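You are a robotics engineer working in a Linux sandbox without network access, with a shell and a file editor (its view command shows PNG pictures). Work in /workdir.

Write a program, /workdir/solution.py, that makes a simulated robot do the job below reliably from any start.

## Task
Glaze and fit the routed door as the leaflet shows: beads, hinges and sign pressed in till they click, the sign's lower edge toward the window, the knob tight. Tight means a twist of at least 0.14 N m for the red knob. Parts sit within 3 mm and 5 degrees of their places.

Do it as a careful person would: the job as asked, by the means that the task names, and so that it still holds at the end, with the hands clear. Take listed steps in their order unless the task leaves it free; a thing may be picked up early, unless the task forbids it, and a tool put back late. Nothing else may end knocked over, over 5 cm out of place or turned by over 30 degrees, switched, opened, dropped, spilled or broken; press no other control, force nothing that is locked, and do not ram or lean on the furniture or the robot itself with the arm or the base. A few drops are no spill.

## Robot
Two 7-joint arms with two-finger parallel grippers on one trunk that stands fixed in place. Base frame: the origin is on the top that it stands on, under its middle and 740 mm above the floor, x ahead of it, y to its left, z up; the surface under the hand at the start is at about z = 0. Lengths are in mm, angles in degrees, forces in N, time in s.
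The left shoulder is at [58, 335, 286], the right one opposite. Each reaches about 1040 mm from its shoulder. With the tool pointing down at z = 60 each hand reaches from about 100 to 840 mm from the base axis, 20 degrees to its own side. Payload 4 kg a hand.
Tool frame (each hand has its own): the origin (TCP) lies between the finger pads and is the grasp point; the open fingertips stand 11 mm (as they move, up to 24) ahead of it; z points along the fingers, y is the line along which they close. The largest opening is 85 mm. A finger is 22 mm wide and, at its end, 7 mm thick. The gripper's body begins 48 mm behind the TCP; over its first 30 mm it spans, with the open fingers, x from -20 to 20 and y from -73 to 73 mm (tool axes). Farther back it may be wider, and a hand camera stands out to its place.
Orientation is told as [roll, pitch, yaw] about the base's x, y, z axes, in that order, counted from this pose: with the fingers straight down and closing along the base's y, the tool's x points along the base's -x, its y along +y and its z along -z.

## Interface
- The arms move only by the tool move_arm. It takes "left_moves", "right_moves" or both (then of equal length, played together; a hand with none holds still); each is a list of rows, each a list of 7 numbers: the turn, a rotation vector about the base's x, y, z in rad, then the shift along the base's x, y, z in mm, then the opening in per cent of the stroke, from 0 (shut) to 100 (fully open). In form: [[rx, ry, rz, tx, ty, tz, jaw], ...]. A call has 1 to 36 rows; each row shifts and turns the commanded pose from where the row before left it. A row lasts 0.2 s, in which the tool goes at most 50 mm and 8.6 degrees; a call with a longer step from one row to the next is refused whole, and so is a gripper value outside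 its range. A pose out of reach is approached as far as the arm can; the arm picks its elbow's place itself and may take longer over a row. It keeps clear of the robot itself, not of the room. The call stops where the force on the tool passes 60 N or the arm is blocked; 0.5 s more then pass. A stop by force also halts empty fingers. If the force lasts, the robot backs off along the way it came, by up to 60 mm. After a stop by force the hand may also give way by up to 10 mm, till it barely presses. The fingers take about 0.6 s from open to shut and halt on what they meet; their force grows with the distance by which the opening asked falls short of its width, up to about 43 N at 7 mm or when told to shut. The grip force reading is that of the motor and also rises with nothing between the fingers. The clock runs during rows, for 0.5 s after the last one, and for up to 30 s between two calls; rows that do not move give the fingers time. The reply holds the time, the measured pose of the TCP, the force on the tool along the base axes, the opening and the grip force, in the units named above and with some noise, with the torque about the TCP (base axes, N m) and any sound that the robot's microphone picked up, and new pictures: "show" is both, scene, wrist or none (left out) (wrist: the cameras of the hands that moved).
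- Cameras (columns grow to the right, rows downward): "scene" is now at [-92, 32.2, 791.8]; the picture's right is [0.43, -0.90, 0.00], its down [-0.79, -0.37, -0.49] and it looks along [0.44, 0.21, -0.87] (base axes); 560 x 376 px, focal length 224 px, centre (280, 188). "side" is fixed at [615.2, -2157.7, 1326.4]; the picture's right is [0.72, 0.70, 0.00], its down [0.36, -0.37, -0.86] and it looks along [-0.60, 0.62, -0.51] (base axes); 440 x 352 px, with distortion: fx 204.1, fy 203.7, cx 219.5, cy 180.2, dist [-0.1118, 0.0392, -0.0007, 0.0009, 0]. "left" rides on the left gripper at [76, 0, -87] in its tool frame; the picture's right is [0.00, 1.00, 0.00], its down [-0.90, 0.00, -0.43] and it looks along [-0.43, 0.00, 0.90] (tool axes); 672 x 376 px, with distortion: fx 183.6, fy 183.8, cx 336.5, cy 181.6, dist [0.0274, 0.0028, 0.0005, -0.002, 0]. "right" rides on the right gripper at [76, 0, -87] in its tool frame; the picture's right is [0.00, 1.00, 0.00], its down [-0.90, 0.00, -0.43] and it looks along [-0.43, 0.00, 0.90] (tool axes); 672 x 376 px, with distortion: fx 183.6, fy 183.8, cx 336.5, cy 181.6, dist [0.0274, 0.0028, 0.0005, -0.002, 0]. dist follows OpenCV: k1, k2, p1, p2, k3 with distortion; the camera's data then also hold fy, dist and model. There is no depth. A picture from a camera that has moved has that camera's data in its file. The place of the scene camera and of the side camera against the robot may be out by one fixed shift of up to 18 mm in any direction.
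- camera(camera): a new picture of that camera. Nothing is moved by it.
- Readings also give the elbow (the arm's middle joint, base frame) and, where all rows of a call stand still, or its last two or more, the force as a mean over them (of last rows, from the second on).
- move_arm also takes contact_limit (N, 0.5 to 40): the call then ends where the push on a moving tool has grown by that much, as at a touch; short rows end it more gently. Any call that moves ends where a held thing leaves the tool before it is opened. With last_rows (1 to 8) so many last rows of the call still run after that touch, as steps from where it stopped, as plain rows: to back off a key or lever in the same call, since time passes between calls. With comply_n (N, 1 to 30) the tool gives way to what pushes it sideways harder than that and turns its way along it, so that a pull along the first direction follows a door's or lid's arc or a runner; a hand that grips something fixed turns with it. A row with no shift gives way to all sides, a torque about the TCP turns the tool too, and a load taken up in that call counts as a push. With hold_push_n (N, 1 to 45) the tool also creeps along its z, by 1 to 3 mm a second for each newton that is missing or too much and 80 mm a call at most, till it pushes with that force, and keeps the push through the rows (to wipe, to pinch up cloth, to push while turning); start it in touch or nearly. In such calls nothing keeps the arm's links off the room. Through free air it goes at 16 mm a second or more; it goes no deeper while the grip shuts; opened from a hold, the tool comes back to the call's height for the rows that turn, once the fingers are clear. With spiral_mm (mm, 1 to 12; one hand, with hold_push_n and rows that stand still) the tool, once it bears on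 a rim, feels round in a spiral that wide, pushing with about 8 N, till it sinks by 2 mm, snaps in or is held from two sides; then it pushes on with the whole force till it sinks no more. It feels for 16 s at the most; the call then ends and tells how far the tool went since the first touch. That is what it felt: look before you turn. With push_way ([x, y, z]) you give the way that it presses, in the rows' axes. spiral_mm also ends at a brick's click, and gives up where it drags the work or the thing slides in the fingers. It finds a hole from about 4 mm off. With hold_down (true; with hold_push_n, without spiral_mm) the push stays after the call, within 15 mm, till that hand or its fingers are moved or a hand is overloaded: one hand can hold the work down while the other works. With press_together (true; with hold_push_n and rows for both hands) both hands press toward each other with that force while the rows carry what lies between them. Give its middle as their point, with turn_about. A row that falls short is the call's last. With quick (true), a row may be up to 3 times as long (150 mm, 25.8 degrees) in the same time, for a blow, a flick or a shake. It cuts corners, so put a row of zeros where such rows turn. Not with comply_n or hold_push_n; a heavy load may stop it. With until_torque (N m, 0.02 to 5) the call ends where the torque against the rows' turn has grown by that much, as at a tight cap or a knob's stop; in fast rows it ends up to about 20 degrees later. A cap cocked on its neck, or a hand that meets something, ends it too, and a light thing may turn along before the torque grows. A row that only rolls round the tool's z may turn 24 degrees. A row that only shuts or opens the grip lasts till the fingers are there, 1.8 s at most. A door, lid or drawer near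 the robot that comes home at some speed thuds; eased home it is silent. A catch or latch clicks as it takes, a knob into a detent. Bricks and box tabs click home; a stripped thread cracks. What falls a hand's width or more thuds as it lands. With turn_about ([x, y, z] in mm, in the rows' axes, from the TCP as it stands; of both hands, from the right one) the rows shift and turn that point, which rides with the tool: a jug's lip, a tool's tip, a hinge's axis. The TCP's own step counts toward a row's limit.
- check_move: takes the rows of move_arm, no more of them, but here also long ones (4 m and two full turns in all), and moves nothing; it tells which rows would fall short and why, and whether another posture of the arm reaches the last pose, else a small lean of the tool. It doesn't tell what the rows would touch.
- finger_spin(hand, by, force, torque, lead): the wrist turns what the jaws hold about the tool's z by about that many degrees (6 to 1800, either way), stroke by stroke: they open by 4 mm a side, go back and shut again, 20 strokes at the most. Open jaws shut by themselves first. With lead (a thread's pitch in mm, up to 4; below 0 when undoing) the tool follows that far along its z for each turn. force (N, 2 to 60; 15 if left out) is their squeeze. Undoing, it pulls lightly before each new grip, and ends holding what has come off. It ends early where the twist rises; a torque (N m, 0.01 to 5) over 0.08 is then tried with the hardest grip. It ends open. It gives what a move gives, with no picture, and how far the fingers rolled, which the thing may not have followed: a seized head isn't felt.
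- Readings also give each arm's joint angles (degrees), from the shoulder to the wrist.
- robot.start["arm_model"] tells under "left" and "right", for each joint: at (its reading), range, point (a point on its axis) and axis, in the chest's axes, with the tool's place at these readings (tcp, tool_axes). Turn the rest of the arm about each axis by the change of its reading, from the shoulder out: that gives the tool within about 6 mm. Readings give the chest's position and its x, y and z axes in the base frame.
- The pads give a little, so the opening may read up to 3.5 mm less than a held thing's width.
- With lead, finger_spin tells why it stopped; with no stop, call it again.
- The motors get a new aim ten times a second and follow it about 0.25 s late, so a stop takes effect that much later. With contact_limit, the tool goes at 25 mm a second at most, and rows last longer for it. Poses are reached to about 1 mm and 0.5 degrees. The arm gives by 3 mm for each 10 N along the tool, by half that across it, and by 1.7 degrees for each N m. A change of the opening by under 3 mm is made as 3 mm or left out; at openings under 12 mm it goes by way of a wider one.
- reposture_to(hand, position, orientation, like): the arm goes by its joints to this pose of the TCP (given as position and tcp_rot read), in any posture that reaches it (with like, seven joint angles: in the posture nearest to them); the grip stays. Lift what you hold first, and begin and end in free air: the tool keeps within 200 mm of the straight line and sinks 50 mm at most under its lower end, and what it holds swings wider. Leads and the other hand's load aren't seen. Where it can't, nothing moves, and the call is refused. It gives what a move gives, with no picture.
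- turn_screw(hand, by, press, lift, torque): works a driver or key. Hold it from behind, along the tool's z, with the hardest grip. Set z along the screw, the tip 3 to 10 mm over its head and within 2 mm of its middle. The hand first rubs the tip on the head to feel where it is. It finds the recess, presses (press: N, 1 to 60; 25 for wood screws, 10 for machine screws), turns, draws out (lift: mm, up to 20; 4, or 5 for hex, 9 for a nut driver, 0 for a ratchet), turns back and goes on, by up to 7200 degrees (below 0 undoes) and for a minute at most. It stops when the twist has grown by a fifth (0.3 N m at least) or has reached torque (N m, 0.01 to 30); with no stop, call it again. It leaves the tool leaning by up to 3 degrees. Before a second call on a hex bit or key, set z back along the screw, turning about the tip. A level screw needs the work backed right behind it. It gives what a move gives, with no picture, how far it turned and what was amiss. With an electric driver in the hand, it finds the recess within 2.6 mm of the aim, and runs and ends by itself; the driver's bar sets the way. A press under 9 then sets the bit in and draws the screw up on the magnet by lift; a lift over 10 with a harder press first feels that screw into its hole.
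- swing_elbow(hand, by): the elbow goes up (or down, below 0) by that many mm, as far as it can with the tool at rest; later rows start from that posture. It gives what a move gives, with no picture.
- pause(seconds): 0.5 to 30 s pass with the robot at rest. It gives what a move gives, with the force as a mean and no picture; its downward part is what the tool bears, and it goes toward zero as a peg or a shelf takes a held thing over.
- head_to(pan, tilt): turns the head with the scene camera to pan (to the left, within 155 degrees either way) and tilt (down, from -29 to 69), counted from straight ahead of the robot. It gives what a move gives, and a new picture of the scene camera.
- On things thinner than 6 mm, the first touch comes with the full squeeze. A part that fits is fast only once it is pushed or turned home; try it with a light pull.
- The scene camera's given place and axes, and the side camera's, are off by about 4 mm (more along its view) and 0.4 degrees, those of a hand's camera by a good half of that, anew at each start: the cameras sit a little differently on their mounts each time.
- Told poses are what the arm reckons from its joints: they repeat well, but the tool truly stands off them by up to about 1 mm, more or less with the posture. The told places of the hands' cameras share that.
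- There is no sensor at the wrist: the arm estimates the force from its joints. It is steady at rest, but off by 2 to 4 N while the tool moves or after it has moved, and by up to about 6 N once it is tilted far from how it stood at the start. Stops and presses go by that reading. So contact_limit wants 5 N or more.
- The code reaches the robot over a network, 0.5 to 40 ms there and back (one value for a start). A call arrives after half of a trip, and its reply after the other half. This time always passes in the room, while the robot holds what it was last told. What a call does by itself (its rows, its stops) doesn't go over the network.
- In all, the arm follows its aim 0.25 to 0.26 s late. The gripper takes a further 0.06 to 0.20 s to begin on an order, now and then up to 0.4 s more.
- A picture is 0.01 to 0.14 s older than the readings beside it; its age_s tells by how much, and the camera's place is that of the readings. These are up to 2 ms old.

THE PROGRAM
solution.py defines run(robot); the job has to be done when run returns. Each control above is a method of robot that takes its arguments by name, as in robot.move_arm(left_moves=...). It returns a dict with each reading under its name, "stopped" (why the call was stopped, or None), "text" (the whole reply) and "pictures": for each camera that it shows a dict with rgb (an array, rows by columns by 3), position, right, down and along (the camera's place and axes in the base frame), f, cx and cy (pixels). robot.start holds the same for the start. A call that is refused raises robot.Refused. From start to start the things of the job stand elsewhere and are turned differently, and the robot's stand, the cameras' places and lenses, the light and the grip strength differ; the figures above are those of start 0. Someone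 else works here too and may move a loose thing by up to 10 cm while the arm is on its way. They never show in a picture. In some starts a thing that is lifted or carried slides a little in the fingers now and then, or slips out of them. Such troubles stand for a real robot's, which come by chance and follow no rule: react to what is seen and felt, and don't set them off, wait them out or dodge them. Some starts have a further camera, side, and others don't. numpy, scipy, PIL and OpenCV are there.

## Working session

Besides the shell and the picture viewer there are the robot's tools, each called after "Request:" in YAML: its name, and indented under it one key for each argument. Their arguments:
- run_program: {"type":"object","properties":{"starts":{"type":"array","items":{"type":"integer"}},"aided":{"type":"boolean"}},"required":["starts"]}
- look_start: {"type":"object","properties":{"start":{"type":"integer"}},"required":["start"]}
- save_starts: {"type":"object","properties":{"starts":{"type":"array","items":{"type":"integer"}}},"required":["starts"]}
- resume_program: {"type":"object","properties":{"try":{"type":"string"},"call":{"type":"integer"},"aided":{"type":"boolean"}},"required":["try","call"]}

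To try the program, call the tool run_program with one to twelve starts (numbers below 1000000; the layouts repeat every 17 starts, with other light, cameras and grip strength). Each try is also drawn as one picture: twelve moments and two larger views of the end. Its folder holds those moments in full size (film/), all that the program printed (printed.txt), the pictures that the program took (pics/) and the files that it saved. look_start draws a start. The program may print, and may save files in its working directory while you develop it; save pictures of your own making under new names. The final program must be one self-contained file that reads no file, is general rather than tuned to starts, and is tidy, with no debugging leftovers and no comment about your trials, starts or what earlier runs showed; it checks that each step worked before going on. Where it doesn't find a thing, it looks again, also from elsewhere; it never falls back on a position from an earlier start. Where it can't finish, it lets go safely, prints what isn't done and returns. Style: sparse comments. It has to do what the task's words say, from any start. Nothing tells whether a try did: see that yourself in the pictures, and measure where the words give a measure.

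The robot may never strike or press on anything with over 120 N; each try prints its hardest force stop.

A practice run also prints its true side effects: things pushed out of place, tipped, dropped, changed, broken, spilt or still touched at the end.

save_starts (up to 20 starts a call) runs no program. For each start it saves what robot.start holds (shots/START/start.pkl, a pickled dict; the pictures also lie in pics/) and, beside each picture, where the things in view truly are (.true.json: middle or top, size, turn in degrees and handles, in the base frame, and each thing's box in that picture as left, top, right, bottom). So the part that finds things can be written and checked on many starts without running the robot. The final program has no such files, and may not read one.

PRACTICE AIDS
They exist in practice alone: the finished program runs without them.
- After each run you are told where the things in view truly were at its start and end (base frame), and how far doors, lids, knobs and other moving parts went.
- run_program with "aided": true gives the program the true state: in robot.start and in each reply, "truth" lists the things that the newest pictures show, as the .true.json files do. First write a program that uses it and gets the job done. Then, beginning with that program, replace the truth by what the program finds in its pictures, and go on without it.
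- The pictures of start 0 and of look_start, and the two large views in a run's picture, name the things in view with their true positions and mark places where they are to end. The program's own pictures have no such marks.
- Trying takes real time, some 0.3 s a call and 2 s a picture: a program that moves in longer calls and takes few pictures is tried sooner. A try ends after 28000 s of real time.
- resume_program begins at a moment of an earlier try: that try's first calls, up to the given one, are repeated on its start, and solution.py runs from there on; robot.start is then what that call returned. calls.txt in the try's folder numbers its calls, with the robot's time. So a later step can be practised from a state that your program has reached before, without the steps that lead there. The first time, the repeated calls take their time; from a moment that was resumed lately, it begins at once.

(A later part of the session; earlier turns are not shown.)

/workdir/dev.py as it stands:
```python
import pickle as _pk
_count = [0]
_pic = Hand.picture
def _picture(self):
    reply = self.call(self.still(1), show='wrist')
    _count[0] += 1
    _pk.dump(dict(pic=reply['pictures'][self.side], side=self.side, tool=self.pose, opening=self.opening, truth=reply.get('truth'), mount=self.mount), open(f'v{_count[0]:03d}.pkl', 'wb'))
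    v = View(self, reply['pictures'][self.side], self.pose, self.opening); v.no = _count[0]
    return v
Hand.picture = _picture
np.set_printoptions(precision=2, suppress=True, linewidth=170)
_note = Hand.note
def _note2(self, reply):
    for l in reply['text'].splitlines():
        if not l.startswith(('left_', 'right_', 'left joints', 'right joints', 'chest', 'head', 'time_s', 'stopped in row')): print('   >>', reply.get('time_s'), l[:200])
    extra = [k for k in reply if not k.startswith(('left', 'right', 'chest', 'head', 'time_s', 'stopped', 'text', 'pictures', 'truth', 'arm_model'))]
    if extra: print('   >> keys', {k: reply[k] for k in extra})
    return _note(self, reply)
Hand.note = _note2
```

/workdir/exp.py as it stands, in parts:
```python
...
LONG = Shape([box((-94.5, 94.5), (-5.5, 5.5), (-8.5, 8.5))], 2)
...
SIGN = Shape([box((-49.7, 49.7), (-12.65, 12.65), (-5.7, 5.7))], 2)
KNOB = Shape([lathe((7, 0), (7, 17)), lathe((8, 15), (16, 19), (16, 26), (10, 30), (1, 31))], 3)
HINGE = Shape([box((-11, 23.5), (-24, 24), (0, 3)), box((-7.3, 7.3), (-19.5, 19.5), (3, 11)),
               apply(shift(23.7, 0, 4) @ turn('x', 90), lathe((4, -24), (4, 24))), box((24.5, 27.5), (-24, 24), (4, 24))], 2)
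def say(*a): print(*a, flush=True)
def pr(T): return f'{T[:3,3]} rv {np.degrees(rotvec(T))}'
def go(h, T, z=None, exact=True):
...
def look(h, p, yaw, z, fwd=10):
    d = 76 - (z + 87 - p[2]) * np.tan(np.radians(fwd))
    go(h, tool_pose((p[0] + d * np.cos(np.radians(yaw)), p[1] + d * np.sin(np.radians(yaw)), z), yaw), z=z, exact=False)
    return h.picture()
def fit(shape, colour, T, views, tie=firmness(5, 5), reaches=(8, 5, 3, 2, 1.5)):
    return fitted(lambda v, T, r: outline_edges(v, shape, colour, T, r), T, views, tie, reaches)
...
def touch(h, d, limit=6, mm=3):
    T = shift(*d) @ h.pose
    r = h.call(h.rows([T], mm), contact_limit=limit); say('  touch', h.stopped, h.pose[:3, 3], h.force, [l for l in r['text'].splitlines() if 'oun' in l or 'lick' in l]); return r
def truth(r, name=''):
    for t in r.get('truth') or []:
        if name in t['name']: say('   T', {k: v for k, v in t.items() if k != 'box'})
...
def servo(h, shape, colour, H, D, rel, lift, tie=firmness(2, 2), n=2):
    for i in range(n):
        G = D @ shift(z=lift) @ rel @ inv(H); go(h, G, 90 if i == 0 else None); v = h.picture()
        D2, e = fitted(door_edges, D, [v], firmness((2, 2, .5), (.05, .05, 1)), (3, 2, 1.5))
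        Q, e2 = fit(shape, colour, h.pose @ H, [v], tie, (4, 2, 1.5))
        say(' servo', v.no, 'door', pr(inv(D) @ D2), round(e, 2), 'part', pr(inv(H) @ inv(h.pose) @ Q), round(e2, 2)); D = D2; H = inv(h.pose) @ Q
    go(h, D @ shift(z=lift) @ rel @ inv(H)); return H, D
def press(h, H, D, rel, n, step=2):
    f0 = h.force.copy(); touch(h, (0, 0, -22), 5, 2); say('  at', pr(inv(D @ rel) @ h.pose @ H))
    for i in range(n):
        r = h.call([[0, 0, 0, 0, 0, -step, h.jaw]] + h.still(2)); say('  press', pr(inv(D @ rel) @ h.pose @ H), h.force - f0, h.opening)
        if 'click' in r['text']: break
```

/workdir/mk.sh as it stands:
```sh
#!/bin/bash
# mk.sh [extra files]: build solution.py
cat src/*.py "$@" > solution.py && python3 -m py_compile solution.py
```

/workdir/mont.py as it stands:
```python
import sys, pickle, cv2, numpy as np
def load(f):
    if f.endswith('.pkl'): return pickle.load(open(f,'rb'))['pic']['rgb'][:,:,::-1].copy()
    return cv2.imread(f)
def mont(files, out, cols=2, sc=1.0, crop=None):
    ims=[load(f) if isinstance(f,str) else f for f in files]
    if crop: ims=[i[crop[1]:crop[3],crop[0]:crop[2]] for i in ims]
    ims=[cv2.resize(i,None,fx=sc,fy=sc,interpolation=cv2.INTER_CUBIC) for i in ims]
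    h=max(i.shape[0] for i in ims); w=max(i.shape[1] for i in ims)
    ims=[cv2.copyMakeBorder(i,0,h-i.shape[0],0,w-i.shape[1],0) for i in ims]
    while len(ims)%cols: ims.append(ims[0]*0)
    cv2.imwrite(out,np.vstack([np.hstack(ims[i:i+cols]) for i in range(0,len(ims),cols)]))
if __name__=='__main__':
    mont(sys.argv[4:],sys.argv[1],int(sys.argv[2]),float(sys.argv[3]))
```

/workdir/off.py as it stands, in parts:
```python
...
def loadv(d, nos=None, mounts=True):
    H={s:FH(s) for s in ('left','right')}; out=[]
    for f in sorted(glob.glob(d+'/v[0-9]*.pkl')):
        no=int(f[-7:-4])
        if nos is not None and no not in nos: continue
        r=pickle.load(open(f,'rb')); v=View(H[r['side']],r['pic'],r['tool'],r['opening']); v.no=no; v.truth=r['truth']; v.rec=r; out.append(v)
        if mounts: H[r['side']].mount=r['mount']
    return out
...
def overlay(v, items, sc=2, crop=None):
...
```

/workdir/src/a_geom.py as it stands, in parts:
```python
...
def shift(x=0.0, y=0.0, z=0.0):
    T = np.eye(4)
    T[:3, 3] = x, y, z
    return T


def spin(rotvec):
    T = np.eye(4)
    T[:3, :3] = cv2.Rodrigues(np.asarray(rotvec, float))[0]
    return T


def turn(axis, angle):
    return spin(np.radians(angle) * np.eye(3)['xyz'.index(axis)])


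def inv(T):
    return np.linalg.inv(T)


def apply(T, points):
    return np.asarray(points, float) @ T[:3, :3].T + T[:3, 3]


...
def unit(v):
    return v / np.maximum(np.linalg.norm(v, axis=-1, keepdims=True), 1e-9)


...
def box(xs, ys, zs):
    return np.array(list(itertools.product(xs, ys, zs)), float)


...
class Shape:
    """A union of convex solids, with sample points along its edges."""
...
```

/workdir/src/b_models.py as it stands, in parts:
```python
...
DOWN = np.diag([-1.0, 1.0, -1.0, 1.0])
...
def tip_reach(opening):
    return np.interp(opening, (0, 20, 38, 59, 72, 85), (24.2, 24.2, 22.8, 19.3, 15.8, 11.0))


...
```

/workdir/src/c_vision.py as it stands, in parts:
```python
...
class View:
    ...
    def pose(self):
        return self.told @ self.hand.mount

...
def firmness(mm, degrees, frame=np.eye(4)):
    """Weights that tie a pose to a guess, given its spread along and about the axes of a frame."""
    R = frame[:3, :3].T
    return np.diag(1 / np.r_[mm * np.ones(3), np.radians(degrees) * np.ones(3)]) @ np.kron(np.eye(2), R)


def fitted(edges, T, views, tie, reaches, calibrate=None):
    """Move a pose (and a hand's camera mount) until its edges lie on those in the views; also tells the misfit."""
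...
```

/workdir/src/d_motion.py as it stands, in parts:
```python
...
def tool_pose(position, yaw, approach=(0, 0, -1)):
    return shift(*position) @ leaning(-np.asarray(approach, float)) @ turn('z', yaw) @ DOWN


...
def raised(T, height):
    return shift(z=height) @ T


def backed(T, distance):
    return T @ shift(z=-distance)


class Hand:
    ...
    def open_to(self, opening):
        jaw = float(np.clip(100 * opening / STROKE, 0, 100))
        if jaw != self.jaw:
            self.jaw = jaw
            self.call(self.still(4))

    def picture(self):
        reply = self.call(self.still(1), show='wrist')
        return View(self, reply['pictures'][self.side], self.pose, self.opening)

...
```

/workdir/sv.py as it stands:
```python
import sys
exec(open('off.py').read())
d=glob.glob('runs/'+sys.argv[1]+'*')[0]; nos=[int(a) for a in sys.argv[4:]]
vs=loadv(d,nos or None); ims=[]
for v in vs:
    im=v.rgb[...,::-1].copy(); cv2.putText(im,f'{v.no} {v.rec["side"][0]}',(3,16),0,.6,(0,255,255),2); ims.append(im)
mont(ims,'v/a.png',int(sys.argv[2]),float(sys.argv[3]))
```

```bash
cd /workdir && cut -c1-200 runs/010_start0/printed.txt; tail -3 runs/010_start0/calls.txt | cut -c1-200
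```

```text
left door [350.75 209.89   0.  ] rv [ 0.   -0.    0.03] 0.13742315968890273 mount [ 4.18 -1.11  3.49] rv [ 0.18 -0.16 -0.22]
pane [212.9  521.59   7.83] rv [ 1.5  -9.96  5.68] 0.1664146728027754
   >> 48.9 left hand out of reach, approached as far as the arm can: row 6 (row 6: joint 4 at its end (1 is at the shoulder); short by 40.0 mm and 0.0 degrees)
   >> 49.6 left hand out of reach, approached as far as the arm can: row 1 (row 1: joint 4 at its end (1 is at the shoulder); short by 36.0 mm and 1.0 degrees)
   >> 50.3 left hand out of reach, approached as far as the arm can: row 1 (row 1: joint 4 at its end (1 is at the shoulder); short by 31.0 mm and 1.0 degrees)
   >> 51.0 left hand out of reach, approached as far as the arm can: row 1 (row 1: joint 4 at its end (1 is at the shoulder); short by 29.0 mm and 1.0 degrees)
   >> 51.7 left hand out of reach, approached as far as the arm can: row 1 (row 1: joint 4 at its end (1 is at the shoulder); short by 25.0 mm and 1.0 degrees)
   >> 52.4 left hand out of reach, approached as far as the arm can: row 1 (row 1: joint 4 at its end (1 is at the shoulder); short by 19.0 mm and 1.0 degrees)
   >> 53.1 left hand out of reach, approached as far as the arm can: row 1 (row 1: joint 4 at its end (1 is at the shoulder); short by 20.0 mm and 1.0 degrees)
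   >> 53.8 left hand out of reach, approached as far as the arm can: row 1 (row 1: joint 4 at its end (1 is at the shoulder); short by 39.0 mm and 1.0 degrees)
grip 0.0
   >> 56.6 left hand out of reach, approached as far as the arm can: row 1 (row 1: joint 4 at its end (1 is at the shoulder); short by 34.0 mm and 1.0 degrees)
 servo 7 door [ 0.26 -0.3  -0.18] rv [-0.01 -0.05 -0.03] 0.08 part [-0.  0.  0.] rv [0. 0. 0.] inf
 servo 8 door [ 0.06  0.   -0.01] rv [-0.01 -0.04  0.02] 0.07 part [0. 0. 0.] rv [-0.  0.  0.] inf
  touch stopped in row 12 (left hand): the force on the tool changed by as much as was asked; the commanded pose now lies on the row's line, as far along as the tool got [350.8 209.8  30.6] [0.2 0.  1
  at [-0.3   0.32 -5.66] rv [0.31 0.19 0.28]
  press [-0.26  0.28 -5.66] rv [0.21 0.09 0.28] [-0.8  0.7  7. ] 0.0
  press [-0.26  0.28 -5.76] rv [0.21 0.09 0.18] [-1.7  1.3 12.9] 0.0
   T {'name': 'window pane', 'centre': [211.0, 521.0, 16.0], 'size': [188.0, 114.0, 15.0], 'yaw': -84.0, 'tilt': 9, 'foot_top_z': [0.0, 33.0]}
   >> 110.4 right hand out of reach, approached as far as the arm can: row 6 (row 6: joint 4 at its end (1 is at the shoulder); short by 16.0 mm and 0.0 degrees)
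right door [350.17 210.02  -0.2 ] rv [-0.01 -0.09 -0.12] 0.10817171320855937 mount [-0.31  0.07 -2.39] rv [-0.25  0.05  0.  ]
bead [380.39 -10.63   8.35] rv [ 0.13 -0.   -1.84] 0.15114802204112968
grip 11.2
 servo 15 door [-0.2   0.37  0.22] rv [ 0.04  0.01 -0.  ] 0.06 part [ 0.88 -0.25 -0.3 ] rv [ 0.   -0.45 -0.17] 0.15
 servo 16 door [ 0.26 -0.12 -0.11] rv [ 0.04  0.01 -0.03] 0.07 part [ 0.17 -0.23 -0.23] rv [ 0.    0.03 -0.1 ] 0.16
  touch stopped in row 9 (right hand): the force on the tool changed by as much as was asked; the commanded pose now lies on the row's line, as far along as the tool got [402.3 209.6  52.1] [ 1.1 -0.7
  at [ 0.55 -0.38 -0.11] rv [ 0.08 -0.35 -0.12]
  press [ 0.6   0.01 -0.11] rv [ 0.28 -0.25 -0.12] [-0.4 -1.7  2. ] 10.9
  press [ 0.61 -0.24 -0.21] rv [ 0.38 -0.25 -0.12] [-0.9 -3.4  4.6] 10.9
  press [ 0.61 -0.34 -0.21] rv [ 0.38 -0.25 -0.12] [-1.  -3.   8.6] 10.9
  press [ 0.61 -0.34 -0.21] rv [ 0.38 -0.25 -0.12] [-1.5 -4.4 10.1] 10.9
  press [ 0.71 -0.44 -0.32] rv [ 0.38 -0.25 -0.12] [-3.7 -6.2 14.1] 10.9
  press [ 0.71 -0.44 -0.42] rv [ 0.38 -0.25 -0.12] [-3.7 -7.1 14.1] 10.9
  press [ 0.71 -0.44 -0.52] rv [ 0.38 -0.25 -0.12] [-5.2 -8.  17.9] 10.9
  press [ 0.71 -0.44 -0.52] rv [ 0.38 -0.25 -0.12] [-6.1 -9.1 21. ] 10.9
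   >> 198.2 heard: snap
   >> keys {'heard': 'snap'}
  press [ 0.4  -0.14 -1.61] rv [ 0.38 -0.25 -0.12] [-7.2 -9.3 23.2] 10.9
  press [ 0.4  -0.14 -1.61] rv [ 0.38 -0.25 -0.12] [ -7.8 -10.2  26.1] 10.9
   T {'name': 'long glazing bead', 'centre': [402.0, 210.0, 25.0], 'size': [189.0, 11.0, 17.0], 'yaw': 90.0, 'tilt': 0, 'foot_top_z': [16.0, 33.0]}
   T {'name': 'long glazing bead', 'centre': [380.0, -44.0, 9.0], 'size': [189.0, 11.0, 17.0], 'yaw': -2.0, 'tilt': 0, 'foot_top_z': [0.0, 17.0]}
bead [379.31 -43.5    8.35] rv [ 0.13 -0.   -2.21] 0.15254930080164786
grip 10.9
 servo 21 door [-0.53 -0.43 -0.06] rv [ 0.01 -0.02 -0.1 ] 0.07 part [-0.25 -0.31 -0.03] rv [ 0.    0.27 -0.16] 0.14
 servo 22 door [-0.04 -0.05  0.01] rv [0.01 0.   0.03] 0.06 part [-0.26  0.33 -0.13] rv [-0.   -0.08  0.01] 0.15
  touch stopped in row 8 (right hand): the force on the tool changed by as much as was asked; the commanded pose now lies on the row's line, as far along as the tool got [297.4 210.6  51.2] [ 0.6 -1.6
  at [ 0.23 -0.   -0.42] rv [ 0.    0.07 -0.03]
  press [ 0.33  0.   -0.52] rv [ 0.    0.07 -0.03] [-0.7 -3.2  4.4] 10.9
  press [ 0.33  0.   -0.52] rv [ 0.    0.07 -0.03] [-1.4 -4.4  7.6] 10.9
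  press [ 0.33 -0.1  -0.62] rv [ 0.    0.07 -0.03] [-2.1 -4.1 10.7] 10.9
  press [ 0.33 -0.1  -0.62] rv [ 0.    0.07 -0.03] [-2.2 -5.8 12.3] 10.9
  press [ 0.42 -0.1  -0.72] rv [ 0.   -0.13 -0.03] [-3.  -6.5 13.3] 10.9
  press [ 0.42 -0.2  -0.82] rv [ 0.   -0.13 -0.03] [-3.9 -7.6 17.2] 10.9
  press [ 0.42 -0.2  -0.92] rv [ 0.   -0.13 -0.03] [ -4.7 -10.4  20.9] 10.9
   >> 269.4 heard: snap
   >> keys {'heard': 'snap'}
  press [ 0.22  0.05 -1.82] rv [ 0.1  -0.13 -0.03] [ -5.6 -10.6  22.5] 10.9
  press [ 0.22  0.05 -1.82] rv [ 0.1  -0.13 -0.03] [ -5.5 -11.2  25.5] 10.9
  press [ 0.22  0.05 -1.82] rv [ 0.1  -0.13 -0.03] [ -6.3 -12.5  28.9] 10.9
   T {'name': 'long glazing bead', 'centre': [402.0, 209.0, 25.0], 'size': [189.0, 11.0, 17.0], 'yaw': 90.0, 'tilt': 0, 'foot_top_z': [16.0, 33.0]}
   T {'name': 'long glazing bead', 'centre': [297.0, 209.0, 25.0], 'size': [189.0, 11.0, 17.0], 'yaw': 90.0, 'tilt': 0, 'foot_top_z': [16.0, 33.0]}
sign [349.3  -97.09   5.97] rv [-0.01 -0.   12.43] 0.19626714084884173
grip 26.0
 servo 27 door [0.2  0.53 0.22] rv [-0.05 -0.04 -0.25] 0.12 part [1.4  0.17 0.38] rv [ 0.    2.13 -0.13] 0.17
 servo 28 door [ 0.17 -0.21 -0.15] rv [-0.02 -0.01  0.02] 0.11 part [ 0.87 -0.22 -0.02] rv [0.   0.84 0.13] 0.07
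  touch stopped in row 4 (right hand): the force on the tool changed by as much as was asked; the commanded pose now lies on the row's line, as far along as the tool got [347.4 334.1  55.4] [ 1.8 -1.6
  at [-0.11  1.05  5.91] rv [0.29 0.23 0.17]
  press [-0.23  1.06  6.12] rv [0.59 0.03 0.09] [-0.8 -2.4  0.9] 26.0
  press [-0.17  1.17  6.02] rv [0.59 0.13 0.19] [-0.8 -3.2  2.9] 26.0
  press [-0.15  1.17  5.8 ] rv [0.59 0.33 0.19] [-0.9 -3.9  5.3] 26.0
  press [-0.13  1.27  5.59] rv [0.59 0.53 0.18] [-1.  -4.5  7.8] 26.0
  press [-0.13  1.37  4.59] rv [0.59 0.53 0.18] [-1.4 -4.3  8.8] 26.0
  press [0.06 1.47 3.29] rv [0.59 0.53 0.18] [-1.7 -4.3  9.6] 26.0
  press [0.04 1.51 3.3 ] rv [0.69 0.33 0.19] [-1.4 -5.  11.7] 26.0
  press [0.04 1.51 3.3 ] rv [0.69 0.33 0.19] [-2.  -6.3 14.2] 26.0
  press [0.08 1.59 3.31] rv [0.89 0.23 0.2 ] [-2.8 -6.5 16.7] 26.0
  press [0.12 1.69 3.22] rv [0.89 0.13 0.2 ] [-3.3 -7.8 19.2] 26.0
   T {'name': 'first aid sign', 'centre': [348.0, 333.0, 29.0], 'size': [26.0, 100.0, 12.0], 'yaw': 89.0, 'tilt': 2, 'foot_top_z': [21.0, 36.0]}
STATE [[0.9999889646900785, 0.0038002848487561913, -0.002761943723853397, 4.176442280956307], [-0.0038089673927574454, 0.9999877996560868, -0.00314520371023845, -1.110990265342955], [0.002749957357183
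218 364.7 s move_arm
219 365.4 s move_arm
220 365.4 s camera
```

```bash
cd /workdir && cat > t5.py <<'EOF'
exec(open('off.py').read()); exec(open('exp.py').read()); exec(open('sfit.py').read())
vs=loadv('runs/010_start0'); V={v.no:v for v in vs}
S2=Shape([box((-50,50),(-13,13),(-6,6))],2)
H=inv(shift(z=23)@DOWN)
ims=[overlay(V[i],[(S2,V[i].tool@H)],4,220) for i in (27,)]
ims.append(cv2.resize(V[27].rgb[60:280,226:446,::-1],None,fx=4,fy=4,interpolation=cv2.INTER_CUBIC))
ims.append(overlay(V[25],[(S2,shift(349.3,-97.09,6)@turn('z',12.43))],7,125))
ims.append(overlay(V[15],[(LONG,V[15].tool@inv(shift(z=26.2)@DOWN))],2,376))
mont(ims,'v/a.png',2)
for sh in (S2,SIGN):
  for i in (27,28):
    Q,e=fit(sh,'green',V[i].tool@H,[V[i]],firmness((2,.5,.5),(.05,1,.5)),(4,2,1.5)); say(pr(inv(V[i].tool@H)@Q),e)
EOF
python3 t5.py
```

```text
[ 2.22  0.17 -1.19] rv [ 0.    1.68 -0.08] 0.11951630385722864
[ 3.28 -0.12 -1.55] rv [ 0.    2.3  -0.08] 0.13986618034426962
[1.4  0.17 0.38] rv [ 0.    2.13 -0.13] 0.1679406436179755
[ 2.37 -0.08  0.13] rv [ 0.    2.8  -0.03] 0.07248617580020868
```

View /workdir/v/a.png

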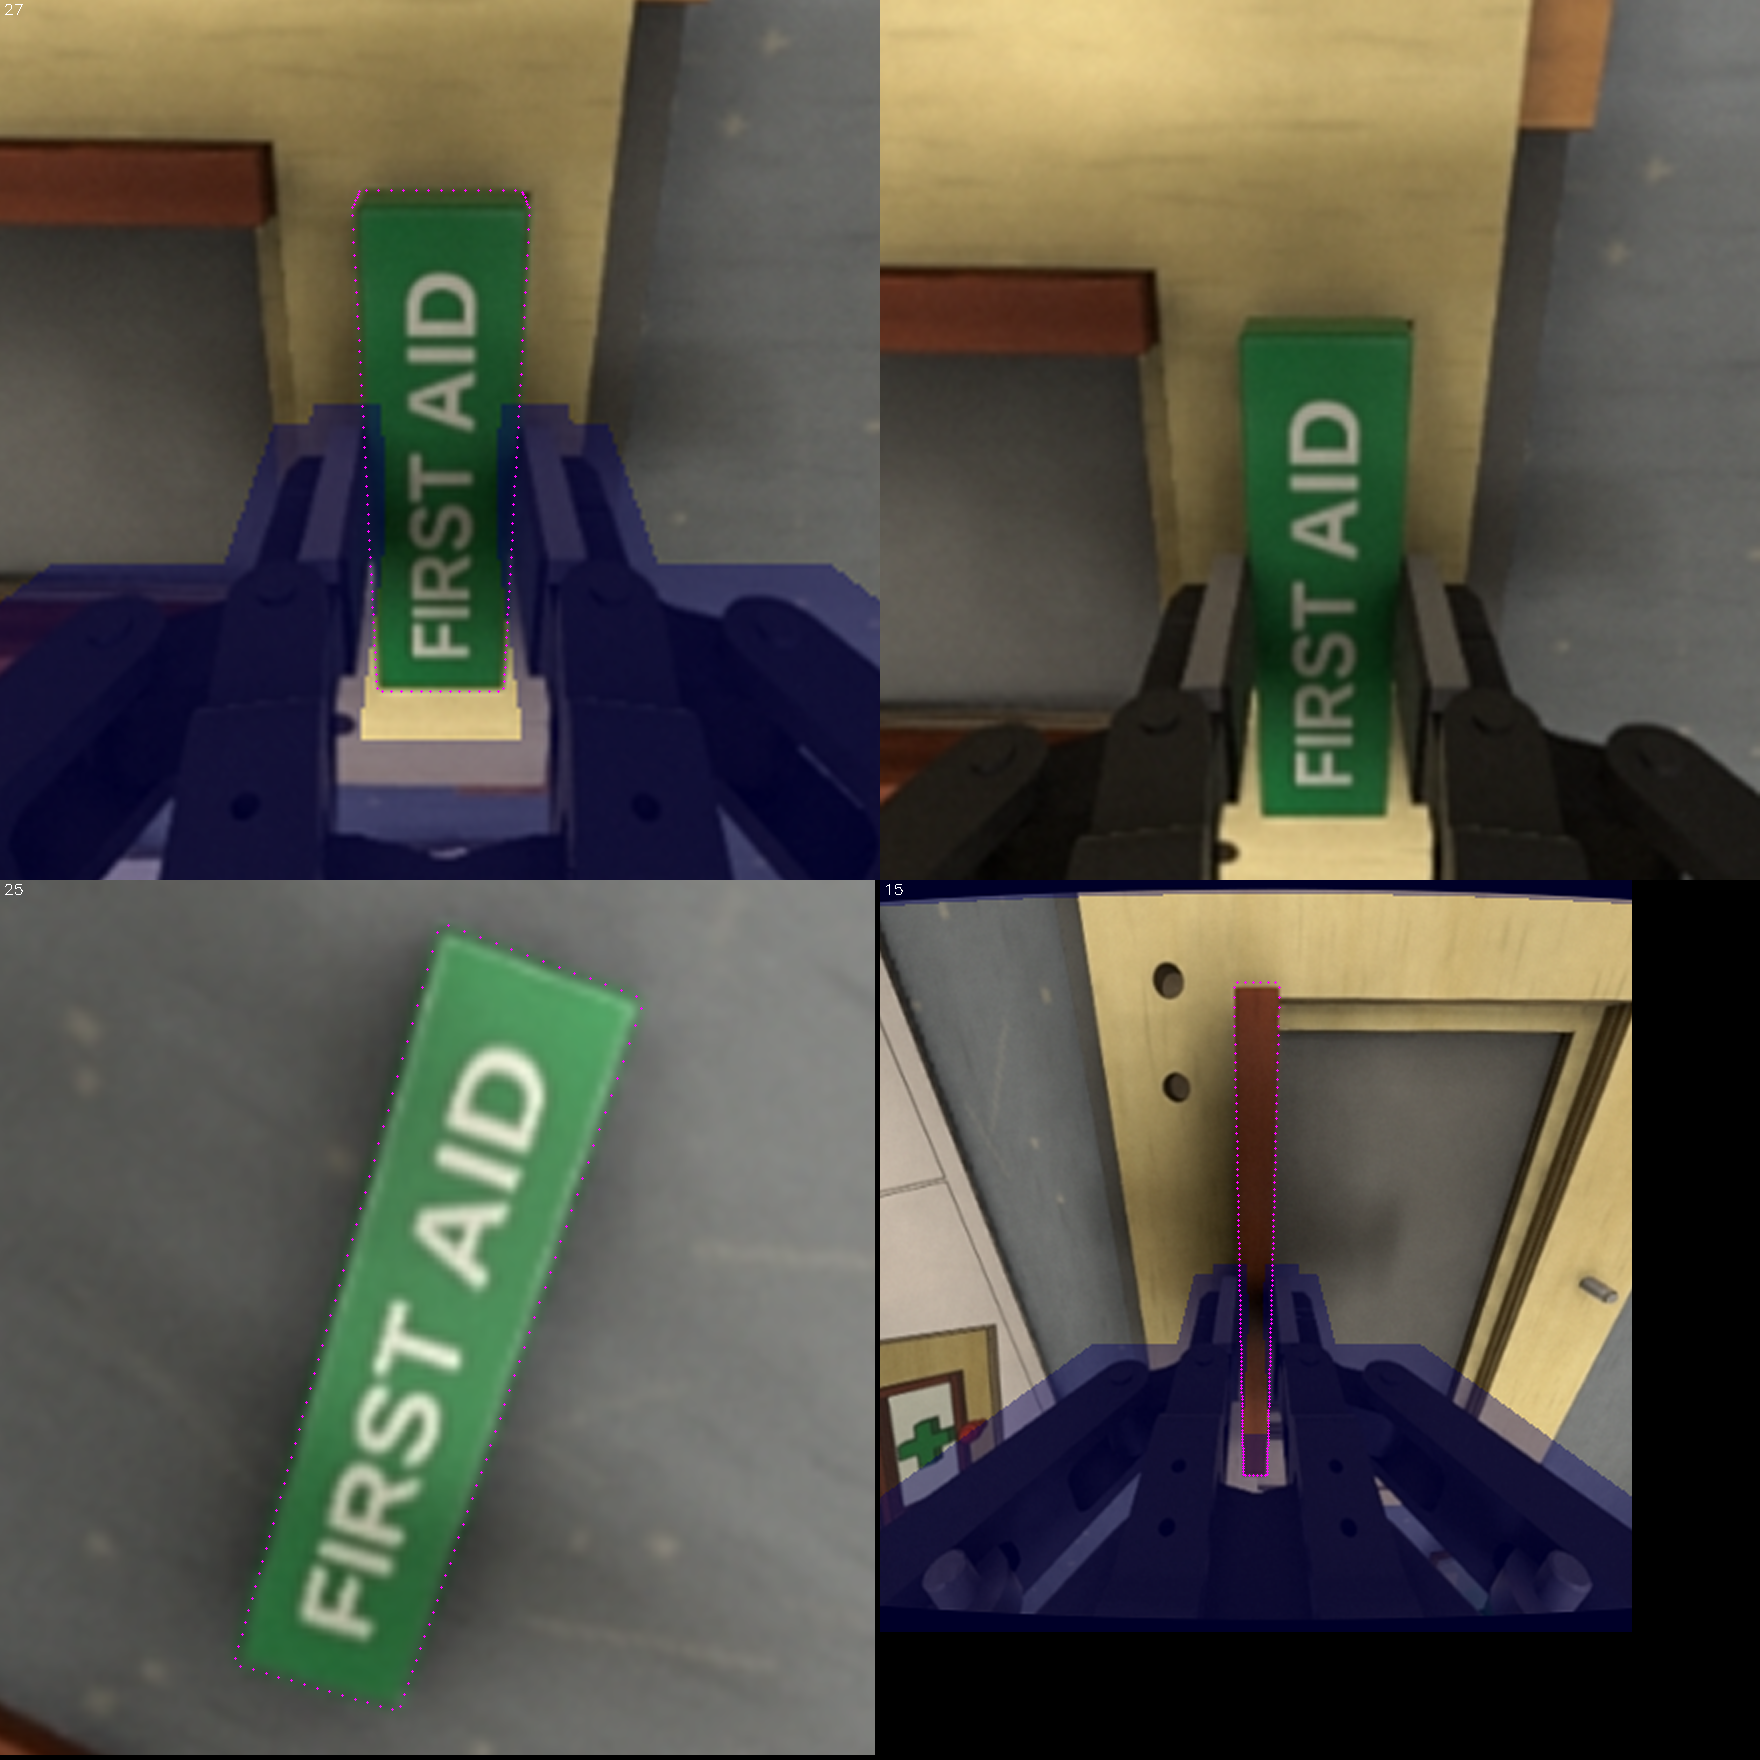

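```bash
cd /workdir
sed -i 's/^GLASS = .*/GLASS = 3.0/' src/b_models.py
cat > body.py <<'EOF'
def aim(h, target, az, el, dist, roll=0):
    d = -np.array([np.cos(np.radians(el)) * np.cos(np.radians(az)), np.cos(np.radians(el)) * np.sin(np.radians(az)), np.sin(np.radians(el))])
    dn = unit(np.array([0, 0, 1.]) - d * d[2]); r = np.cross(dn, d)
    C = np.array([[0, 1, 0], [-0.902, 0, -0.4318], [-0.4318, 0, 0.902]]).T
    T = np.eye(4); T[:3, :3] = Rotation.from_matrix(np.array([r, dn, d]).T @ C.T).as_matrix(); T = T @ turn('y', 22)
    T[:3, 3] = np.array(target) - d * dist - T[:3, :3] @ (76, 0, -87); return T
def run(robot):
    L, R = Hand(robot, 'left'), Hand(robot, 'right')
    L.mount = shift(4.18, -1.11, 3.49) @ spin(np.radians((.18, -.16, -.22))); R.mount = shift(-.31, .07, -2.39) @ spin(np.radians((-.25, .05, 0)))
    D = shift(350.75, 209.9, 0)
    go(R, tool_pose((300, -250, 330), -30), 330, False); R.open_to(0)
    L.open_to(55)
    P = shift(548, 580, 13) @ turn('z', 199) @ turn('y', 25) @ shift(-8.2, 0, -7)
    vs = [look(L, P[:3, 3], y, 80) for y in (20, -60, -130)]
    P, e = fit(HINGE, 'brass', P, vs); say('hinge', pr(P), e)
    G = P @ shift(z=3 + 1 + tip_reach(38)) @ turn('z', 180) @ DOWN
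    go(L, backed(G, 40), 100); L.picture(); go(L, G); L.open_to(0); say('grip', L.opening, pr(inv(G) @ L.pose)); H = inv(L.pose) @ P; L.picture()
    go(L, raised(L.pose, 60)); L.picture()
    for yaw in (0, -45, -90, -135, -180):
        go(L, tool_pose((400, 130, 230), yaw), 230); say('holder', repr(L.pose.tolist()))
        if yaw == 0:
            T = aim(R, (400, 130, 205), -90, 3, 150); go(R, shift(y=-80) @ T, None, False); go(R, T)
        R.picture()
    go(R, shift(y=-150, z=100) @ R.pose, None, False); go(R, tool_pose((300, -250, 330), -30), None, False)
    rel = shift(79, 85, 24)
    H2, D = servo(L, HINGE, 'brass', H, D, rel, 16, firmness(.3, .3))
    press(L, H, D, rel, 14)
    L.picture(); L.open_to(50); go(L, raised(L.pose, 60)); L.picture(); r = robot.camera(camera='left'); truth(r, 'hinge')
    for y in (0, -90, -150): look(L, apply(D, (85, 85, 30)), y, 100)
    go(L, tool_pose((300, 600, 330), -60), 330, False)
    K = shift(201, -79, 0); R.open_to(50)
    vs = [look(R, K[:3, 3], y, 100) for y in (20, -60, -130)]
    K, e = fit(KNOB, 'red', K, vs, firmness((3, 3, .1), (.1, .1, 30))); say('knob', pr(K), e)
    G = tool_pose(K[:3, 3] + (0, 0, 15 + 23.5), -60)
    go(R, backed(G, 40), 100); go(R, G); R.open_to(0); say('grip', R.opening); H = inv(R.pose) @ K
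    go(R, raised(R.pose, 60)); R.picture()
    go(R, tool_pose((380, 180, 230), 0), 230); say('holder', repr(R.pose.tolist())); L.open_to(0)
    for el in (3, -15):
        T = aim(L, (380, 180, 205), 90, el, 150); go(L, T); L.picture()
    go(L, shift(y=150, z=100) @ L.pose, None, False); go(L, tool_pose((300, 600, 330), -60), None, False)
    D = shift(350.1, 210, 0)
    go(R, tool_pose(apply(D, (-79, 0, 40 + 38.5)), 60), 120); v = R.picture()
    D, e = fitted(door_edges, D, [v], firmness((2, 2, .5), (.05, .05, 1)), (3, 2, 1.5)); say(pr(D))
    go(R, tool_pose(apply(D, (-79, 0, 40 + 38.5)), 60)); touch(R, (0, 0, -20), 5, 2); say('knob foot', R.pose[2, 3] - 38.5)
EOF
sed -i "s/if 'click' in r\['text'\]: break/if r.get('heard'): break/" exp.py
./mk.sh dev.py exp.py body.py
```

```text
(no output)
```

Request:
run_program:
  starts: [0]
  aided: true

```text
start 0: the program ran to its end; ended at 232 s after 146 calls; force stops 1, the hardest at 64 N; side effects: glaze knob is still touched; picture: runs/011_start0/film.png
truly, at the start (base frame, mm): window pane middle [211.0, 521.0, 16.0], turned -84.0 degrees; long glazing bead middle [381.0, -11.0, 9.0], turned -2.0 degrees; long glazing bead middle [380.0, -44.0, 9.0], turned -2.0 degrees; short glazing bead middle [439.0, -146.0, 6.0], turned -2.0 degrees; short glazing bead middle [146.0, 16.0, 6.0], turned -74.0 degrees; first aid sign middle [349.0, -98.0, 6.0], turned 102.0 degrees; knock-in hinge middle [170.0, 688.0, 13.0], turned 86.0 degrees; knock-in hinge middle [548.0, 580.0, 13.0], turned 109.0 degrees; red knob middle [201.0, -79.0, 16.0], turned -100.0 degrees; hinge block middle [390.0, 600.0, 8.0], turned -90.0 degrees; routed door frame middle [350.0, 210.0, 21.0], turned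 -90.0 degrees; pane rest middle [315.0, 509.0, 7.0], turned 11.0 degrees; leaflet middle [615.0, 177.0, 133.0], turned -87.0 degrees; end board middle [360.0, -266.0, 46.0], turned -90.0 degrees; end board middle [360.0, -310.0, 46.0], turned -90.0 degrees
truly, at the end (base frame, mm): window pane middle [211.0, 521.0, 16.0], turned -84.0 degrees; long glazing bead middle [381.0, -11.0, 9.0], turned -2.0 degrees; long glazing bead middle [380.0, -44.0, 9.0], turned -2.0 degrees; short glazing bead middle [439.0, -146.0, 6.0], turned -2.0 degrees; short glazing bead middle [146.0, 16.0, 6.0], turned -74.0 degrees; first aid sign middle [349.0, -98.0, 6.0], turned 102.0 degrees; knock-in hinge middle [509.0, 530.0, 13.0], turned 92.0 degrees; red knob middle [270.0, 209.0, 46.0], turned 26.0 degrees; routed door frame middle [350.0, 209.0, 21.0], turned -90.0 degrees; pane rest middle [315.0, 509.0, 7.0], turned 11.0 degrees; hinge block middle [390.0, 600.0, 8.0], turned -90.0 degrees; leaflet middle [615.0, 177.0, 133.0], turned -87.0 degrees
 >> keys {'stops so far': '1, the hardest at 64 N'}
   >> 205.7 stops so far: 1, the hardest at 64 N
   >> keys {'stops so far': '1, the hardest at 64 N'}
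   >> 206.8 stops so far: 1, the hardest at 64 N
   >> keys {'stops so far': '1, the hardest at 64 N'}
   >> 207.9 stops so far: 1, the hardest at 64 N
   >> keys {'stops so far': '1, the hardest at 64 N'}
   >> 208.6 stops so far: 1, the hardest at 64 N
   >> keys {'stops so far': '1, the hardest at 64 N'}
   >> 210.1 stops so far: 1, the hardest at 64 N
   >> keys {'stops so far': '1, the hardest at 64 N'}
   >> 211.2 stops so far: 1, the hardest at 64 N
   >> keys {'stops so far': '1, the hardest at 64 N'}
   >> 212.3 stops so far: 1, the hardest at 64 N
   >> keys {'stops so far': '1, the hardest at 64 N'}
   >> 213.4 stops so far: 1, the hardest at 64 N
   >> keys {'stops so far': '1, the hardest at 64 N'}
   >> 214.2 stops so far: 1, the hardest at 64 N
   >> keys {'stops so far': '1, the hardest at 64 N'}
   >> 216.1 stops so far: 1, the hardest at 64 N
   >> keys {'stops so far': '1, the hardest at 64 N'}
   >> 218.8 stops so far: 1, the hardest at 64 N
   >> keys {'stops so far': '1, the hardest at 64 N'}
   >> 221.9 stops so far: 1, the hardest at 64 N
   >> keys {'stops so far': '1, the hardest at 64 N'}
   >> 223.0 stops so far: 1, the hardest at 64 N
   >> keys {'stops so far': '1, the hardest at 64 N'}
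   >> 224.1 stops so far: 1, the hardest at 64 N
   >> keys {'stops so far': '1, the hardest at 64 N'}
   >> 225.2 stops so far: 1, the hardest at 64 N
   >> keys {'stops so far': '1, the hardest at 64 N'}
   >> 225.9 stops so far: 1, the hardest at 64 N
   >> keys {'stops so far': '1, the hardest at 64 N'}
[350.32 209.98   0.35] rv [ 0.03 -0.09 -0.06]
   >> 227.0 stops so far: 1, the hardest at 64 N
   >> keys {'stops so far': '1, the hardest at 64 N'}
   >> 228.1 stops so far: 1, the hardest at 64 N
   >> keys {'stops so far': '1, the hardest at 64 N'}
   >> 229.2 stops so far: 1, the hardest at 64 N
   >> keys {'stops so far': '1, the hardest at 64 N'}
   >> 230.3 stops so far: 1, the hardest at 64 N
   >> keys {'stops so far': '1, the hardest at 64 N'}
   >> 232.4 stops so far: 1, the hardest at 64 N
   >> keys {'stops so far': '1, the hardest at 64 N'}
  touch stopped in row 8 (right hand): the force on the tool changed by as much as was asked; the commanded pose now lies on the row's line, as far along as the tool got [270.6 209.5  72.4] [ 2.6  0.  -1.2] []
knob foot 33.900000000000006
```

```bash
cd /workdir && tail -1 runs/011_start0/calls.txt; grep -v holder runs/011_start0/printed.txt | cut -c1-160 | head -30; python3 sv.py 011 4 0.7
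```

```text
146 232.4 s move_arm
hinge [558.98 583.86   3.  ] rv [  20.28    3.67 -159.82] 0.47642513799415215
grip 47.9 [ 0.58 -0.07  0.62] rv [ 0.17  0.3  -0.11]
   >> 45.0 heard: thud
   >> keys {'heard': 'thud'}
stopped stopped in row 20 (left hand): the held thing left the tool; the commanded pose is now the measured one
 servo 12 door [-0.2  -0.3  -0.73] rv [ 0.02 -0.08  0.03] 0.14 part [ 0. -0.  0.] rv [ 0. -0.  0.] inf
 servo 13 door [ 0.21 -0.14  0.13] rv [ 0.01 -0.05  0.01] 0.11 part [-0.  0. -0.] rv [ 0. -0. -0.] inf
  touch stopped in row 12 (left hand): the force on the tool changed by as much as was asked; the commanded pose now lies on the row's line, as far along as the
  at [ 0.17 -0.26 -1.31] rv [ 0.    0.13 -0.05]
  press [ 0.42 -0.26 -1.32] rv [ 0.    0.03 -0.05] [-2.5  0.2  2.6] 0.0
  press [ 0.47 -0.26 -1.42] rv [ 0.    0.13 -0.05] [-3.5  0.3  7.5] 0.0
  press [ 0.47 -0.26 -1.42] rv [ 0.    0.13 -0.05] [-4.6  0.4 12.3] 0.0
  press [ 0.47 -0.26 -1.42] rv [ 0.    0.13 -0.05] [-5.5  0.6 17.1] 0.0
  press [ 0.47 -0.26 -1.42] rv [ 0.    0.13 -0.05] [-6.7  0.8 22. ] 0.0
  press [ 0.47 -0.26 -1.42] rv [ 0.    0.13 -0.05] [-7.7  0.8 26.6] 0.0
  press [ 0.47 -0.31 -1.42] rv [ 0.1   0.13 -0.05] [-8.7  0.9 31.4] 0.0
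  press [ 0.47 -0.31 -1.42] rv [ 0.1   0.13 -0.05] [-9.7  1.1 36. ] 0.0
  press [ 0.47 -0.31 -1.42] rv [ 0.1   0.13 -0.05] [-10.8   1.2  40.8] 0.0
  press [ 0.47 -0.31 -1.42] rv [ 0.1   0.13 -0.05] [-11.8   1.3  45.6] 0.0
  press [ 0.47 -0.31 -1.42] rv [ 0.1   0.13 -0.05] [-12.8   1.5  50.3] 0.0
  press [ 0.47 -0.31 -1.42] rv [ 0.1   0.13 -0.05] [-13.7   1.6  54.9] 0.0
   >> 122.6 stops so far: 1, the hardest at 64 N
   >> keys {'stops so far': '1, the hardest at 64 N'}
  press [ 0.57 -0.66 -1.42] rv [ 0.    0.13 -0.15] [-0.5  0.3  2.1] 0.0
   >> 123.7 stops so far: 1, the hardest at 64 N
   >> keys {'stops so far': '1, the hardest at 64 N'}
  press [ 0.57 -0.66 -1.42] rv [ 0.    0.13 -0.05] [-1.7  0.7  6.9] 0.0
   >> 124.5 stops so far: 1, the hardest at 64 N
   >> keys {'stops so far': '1, the hardest at 64 N'}
   >> 126.6 stops so far: 1, the hardest at 64 N
```

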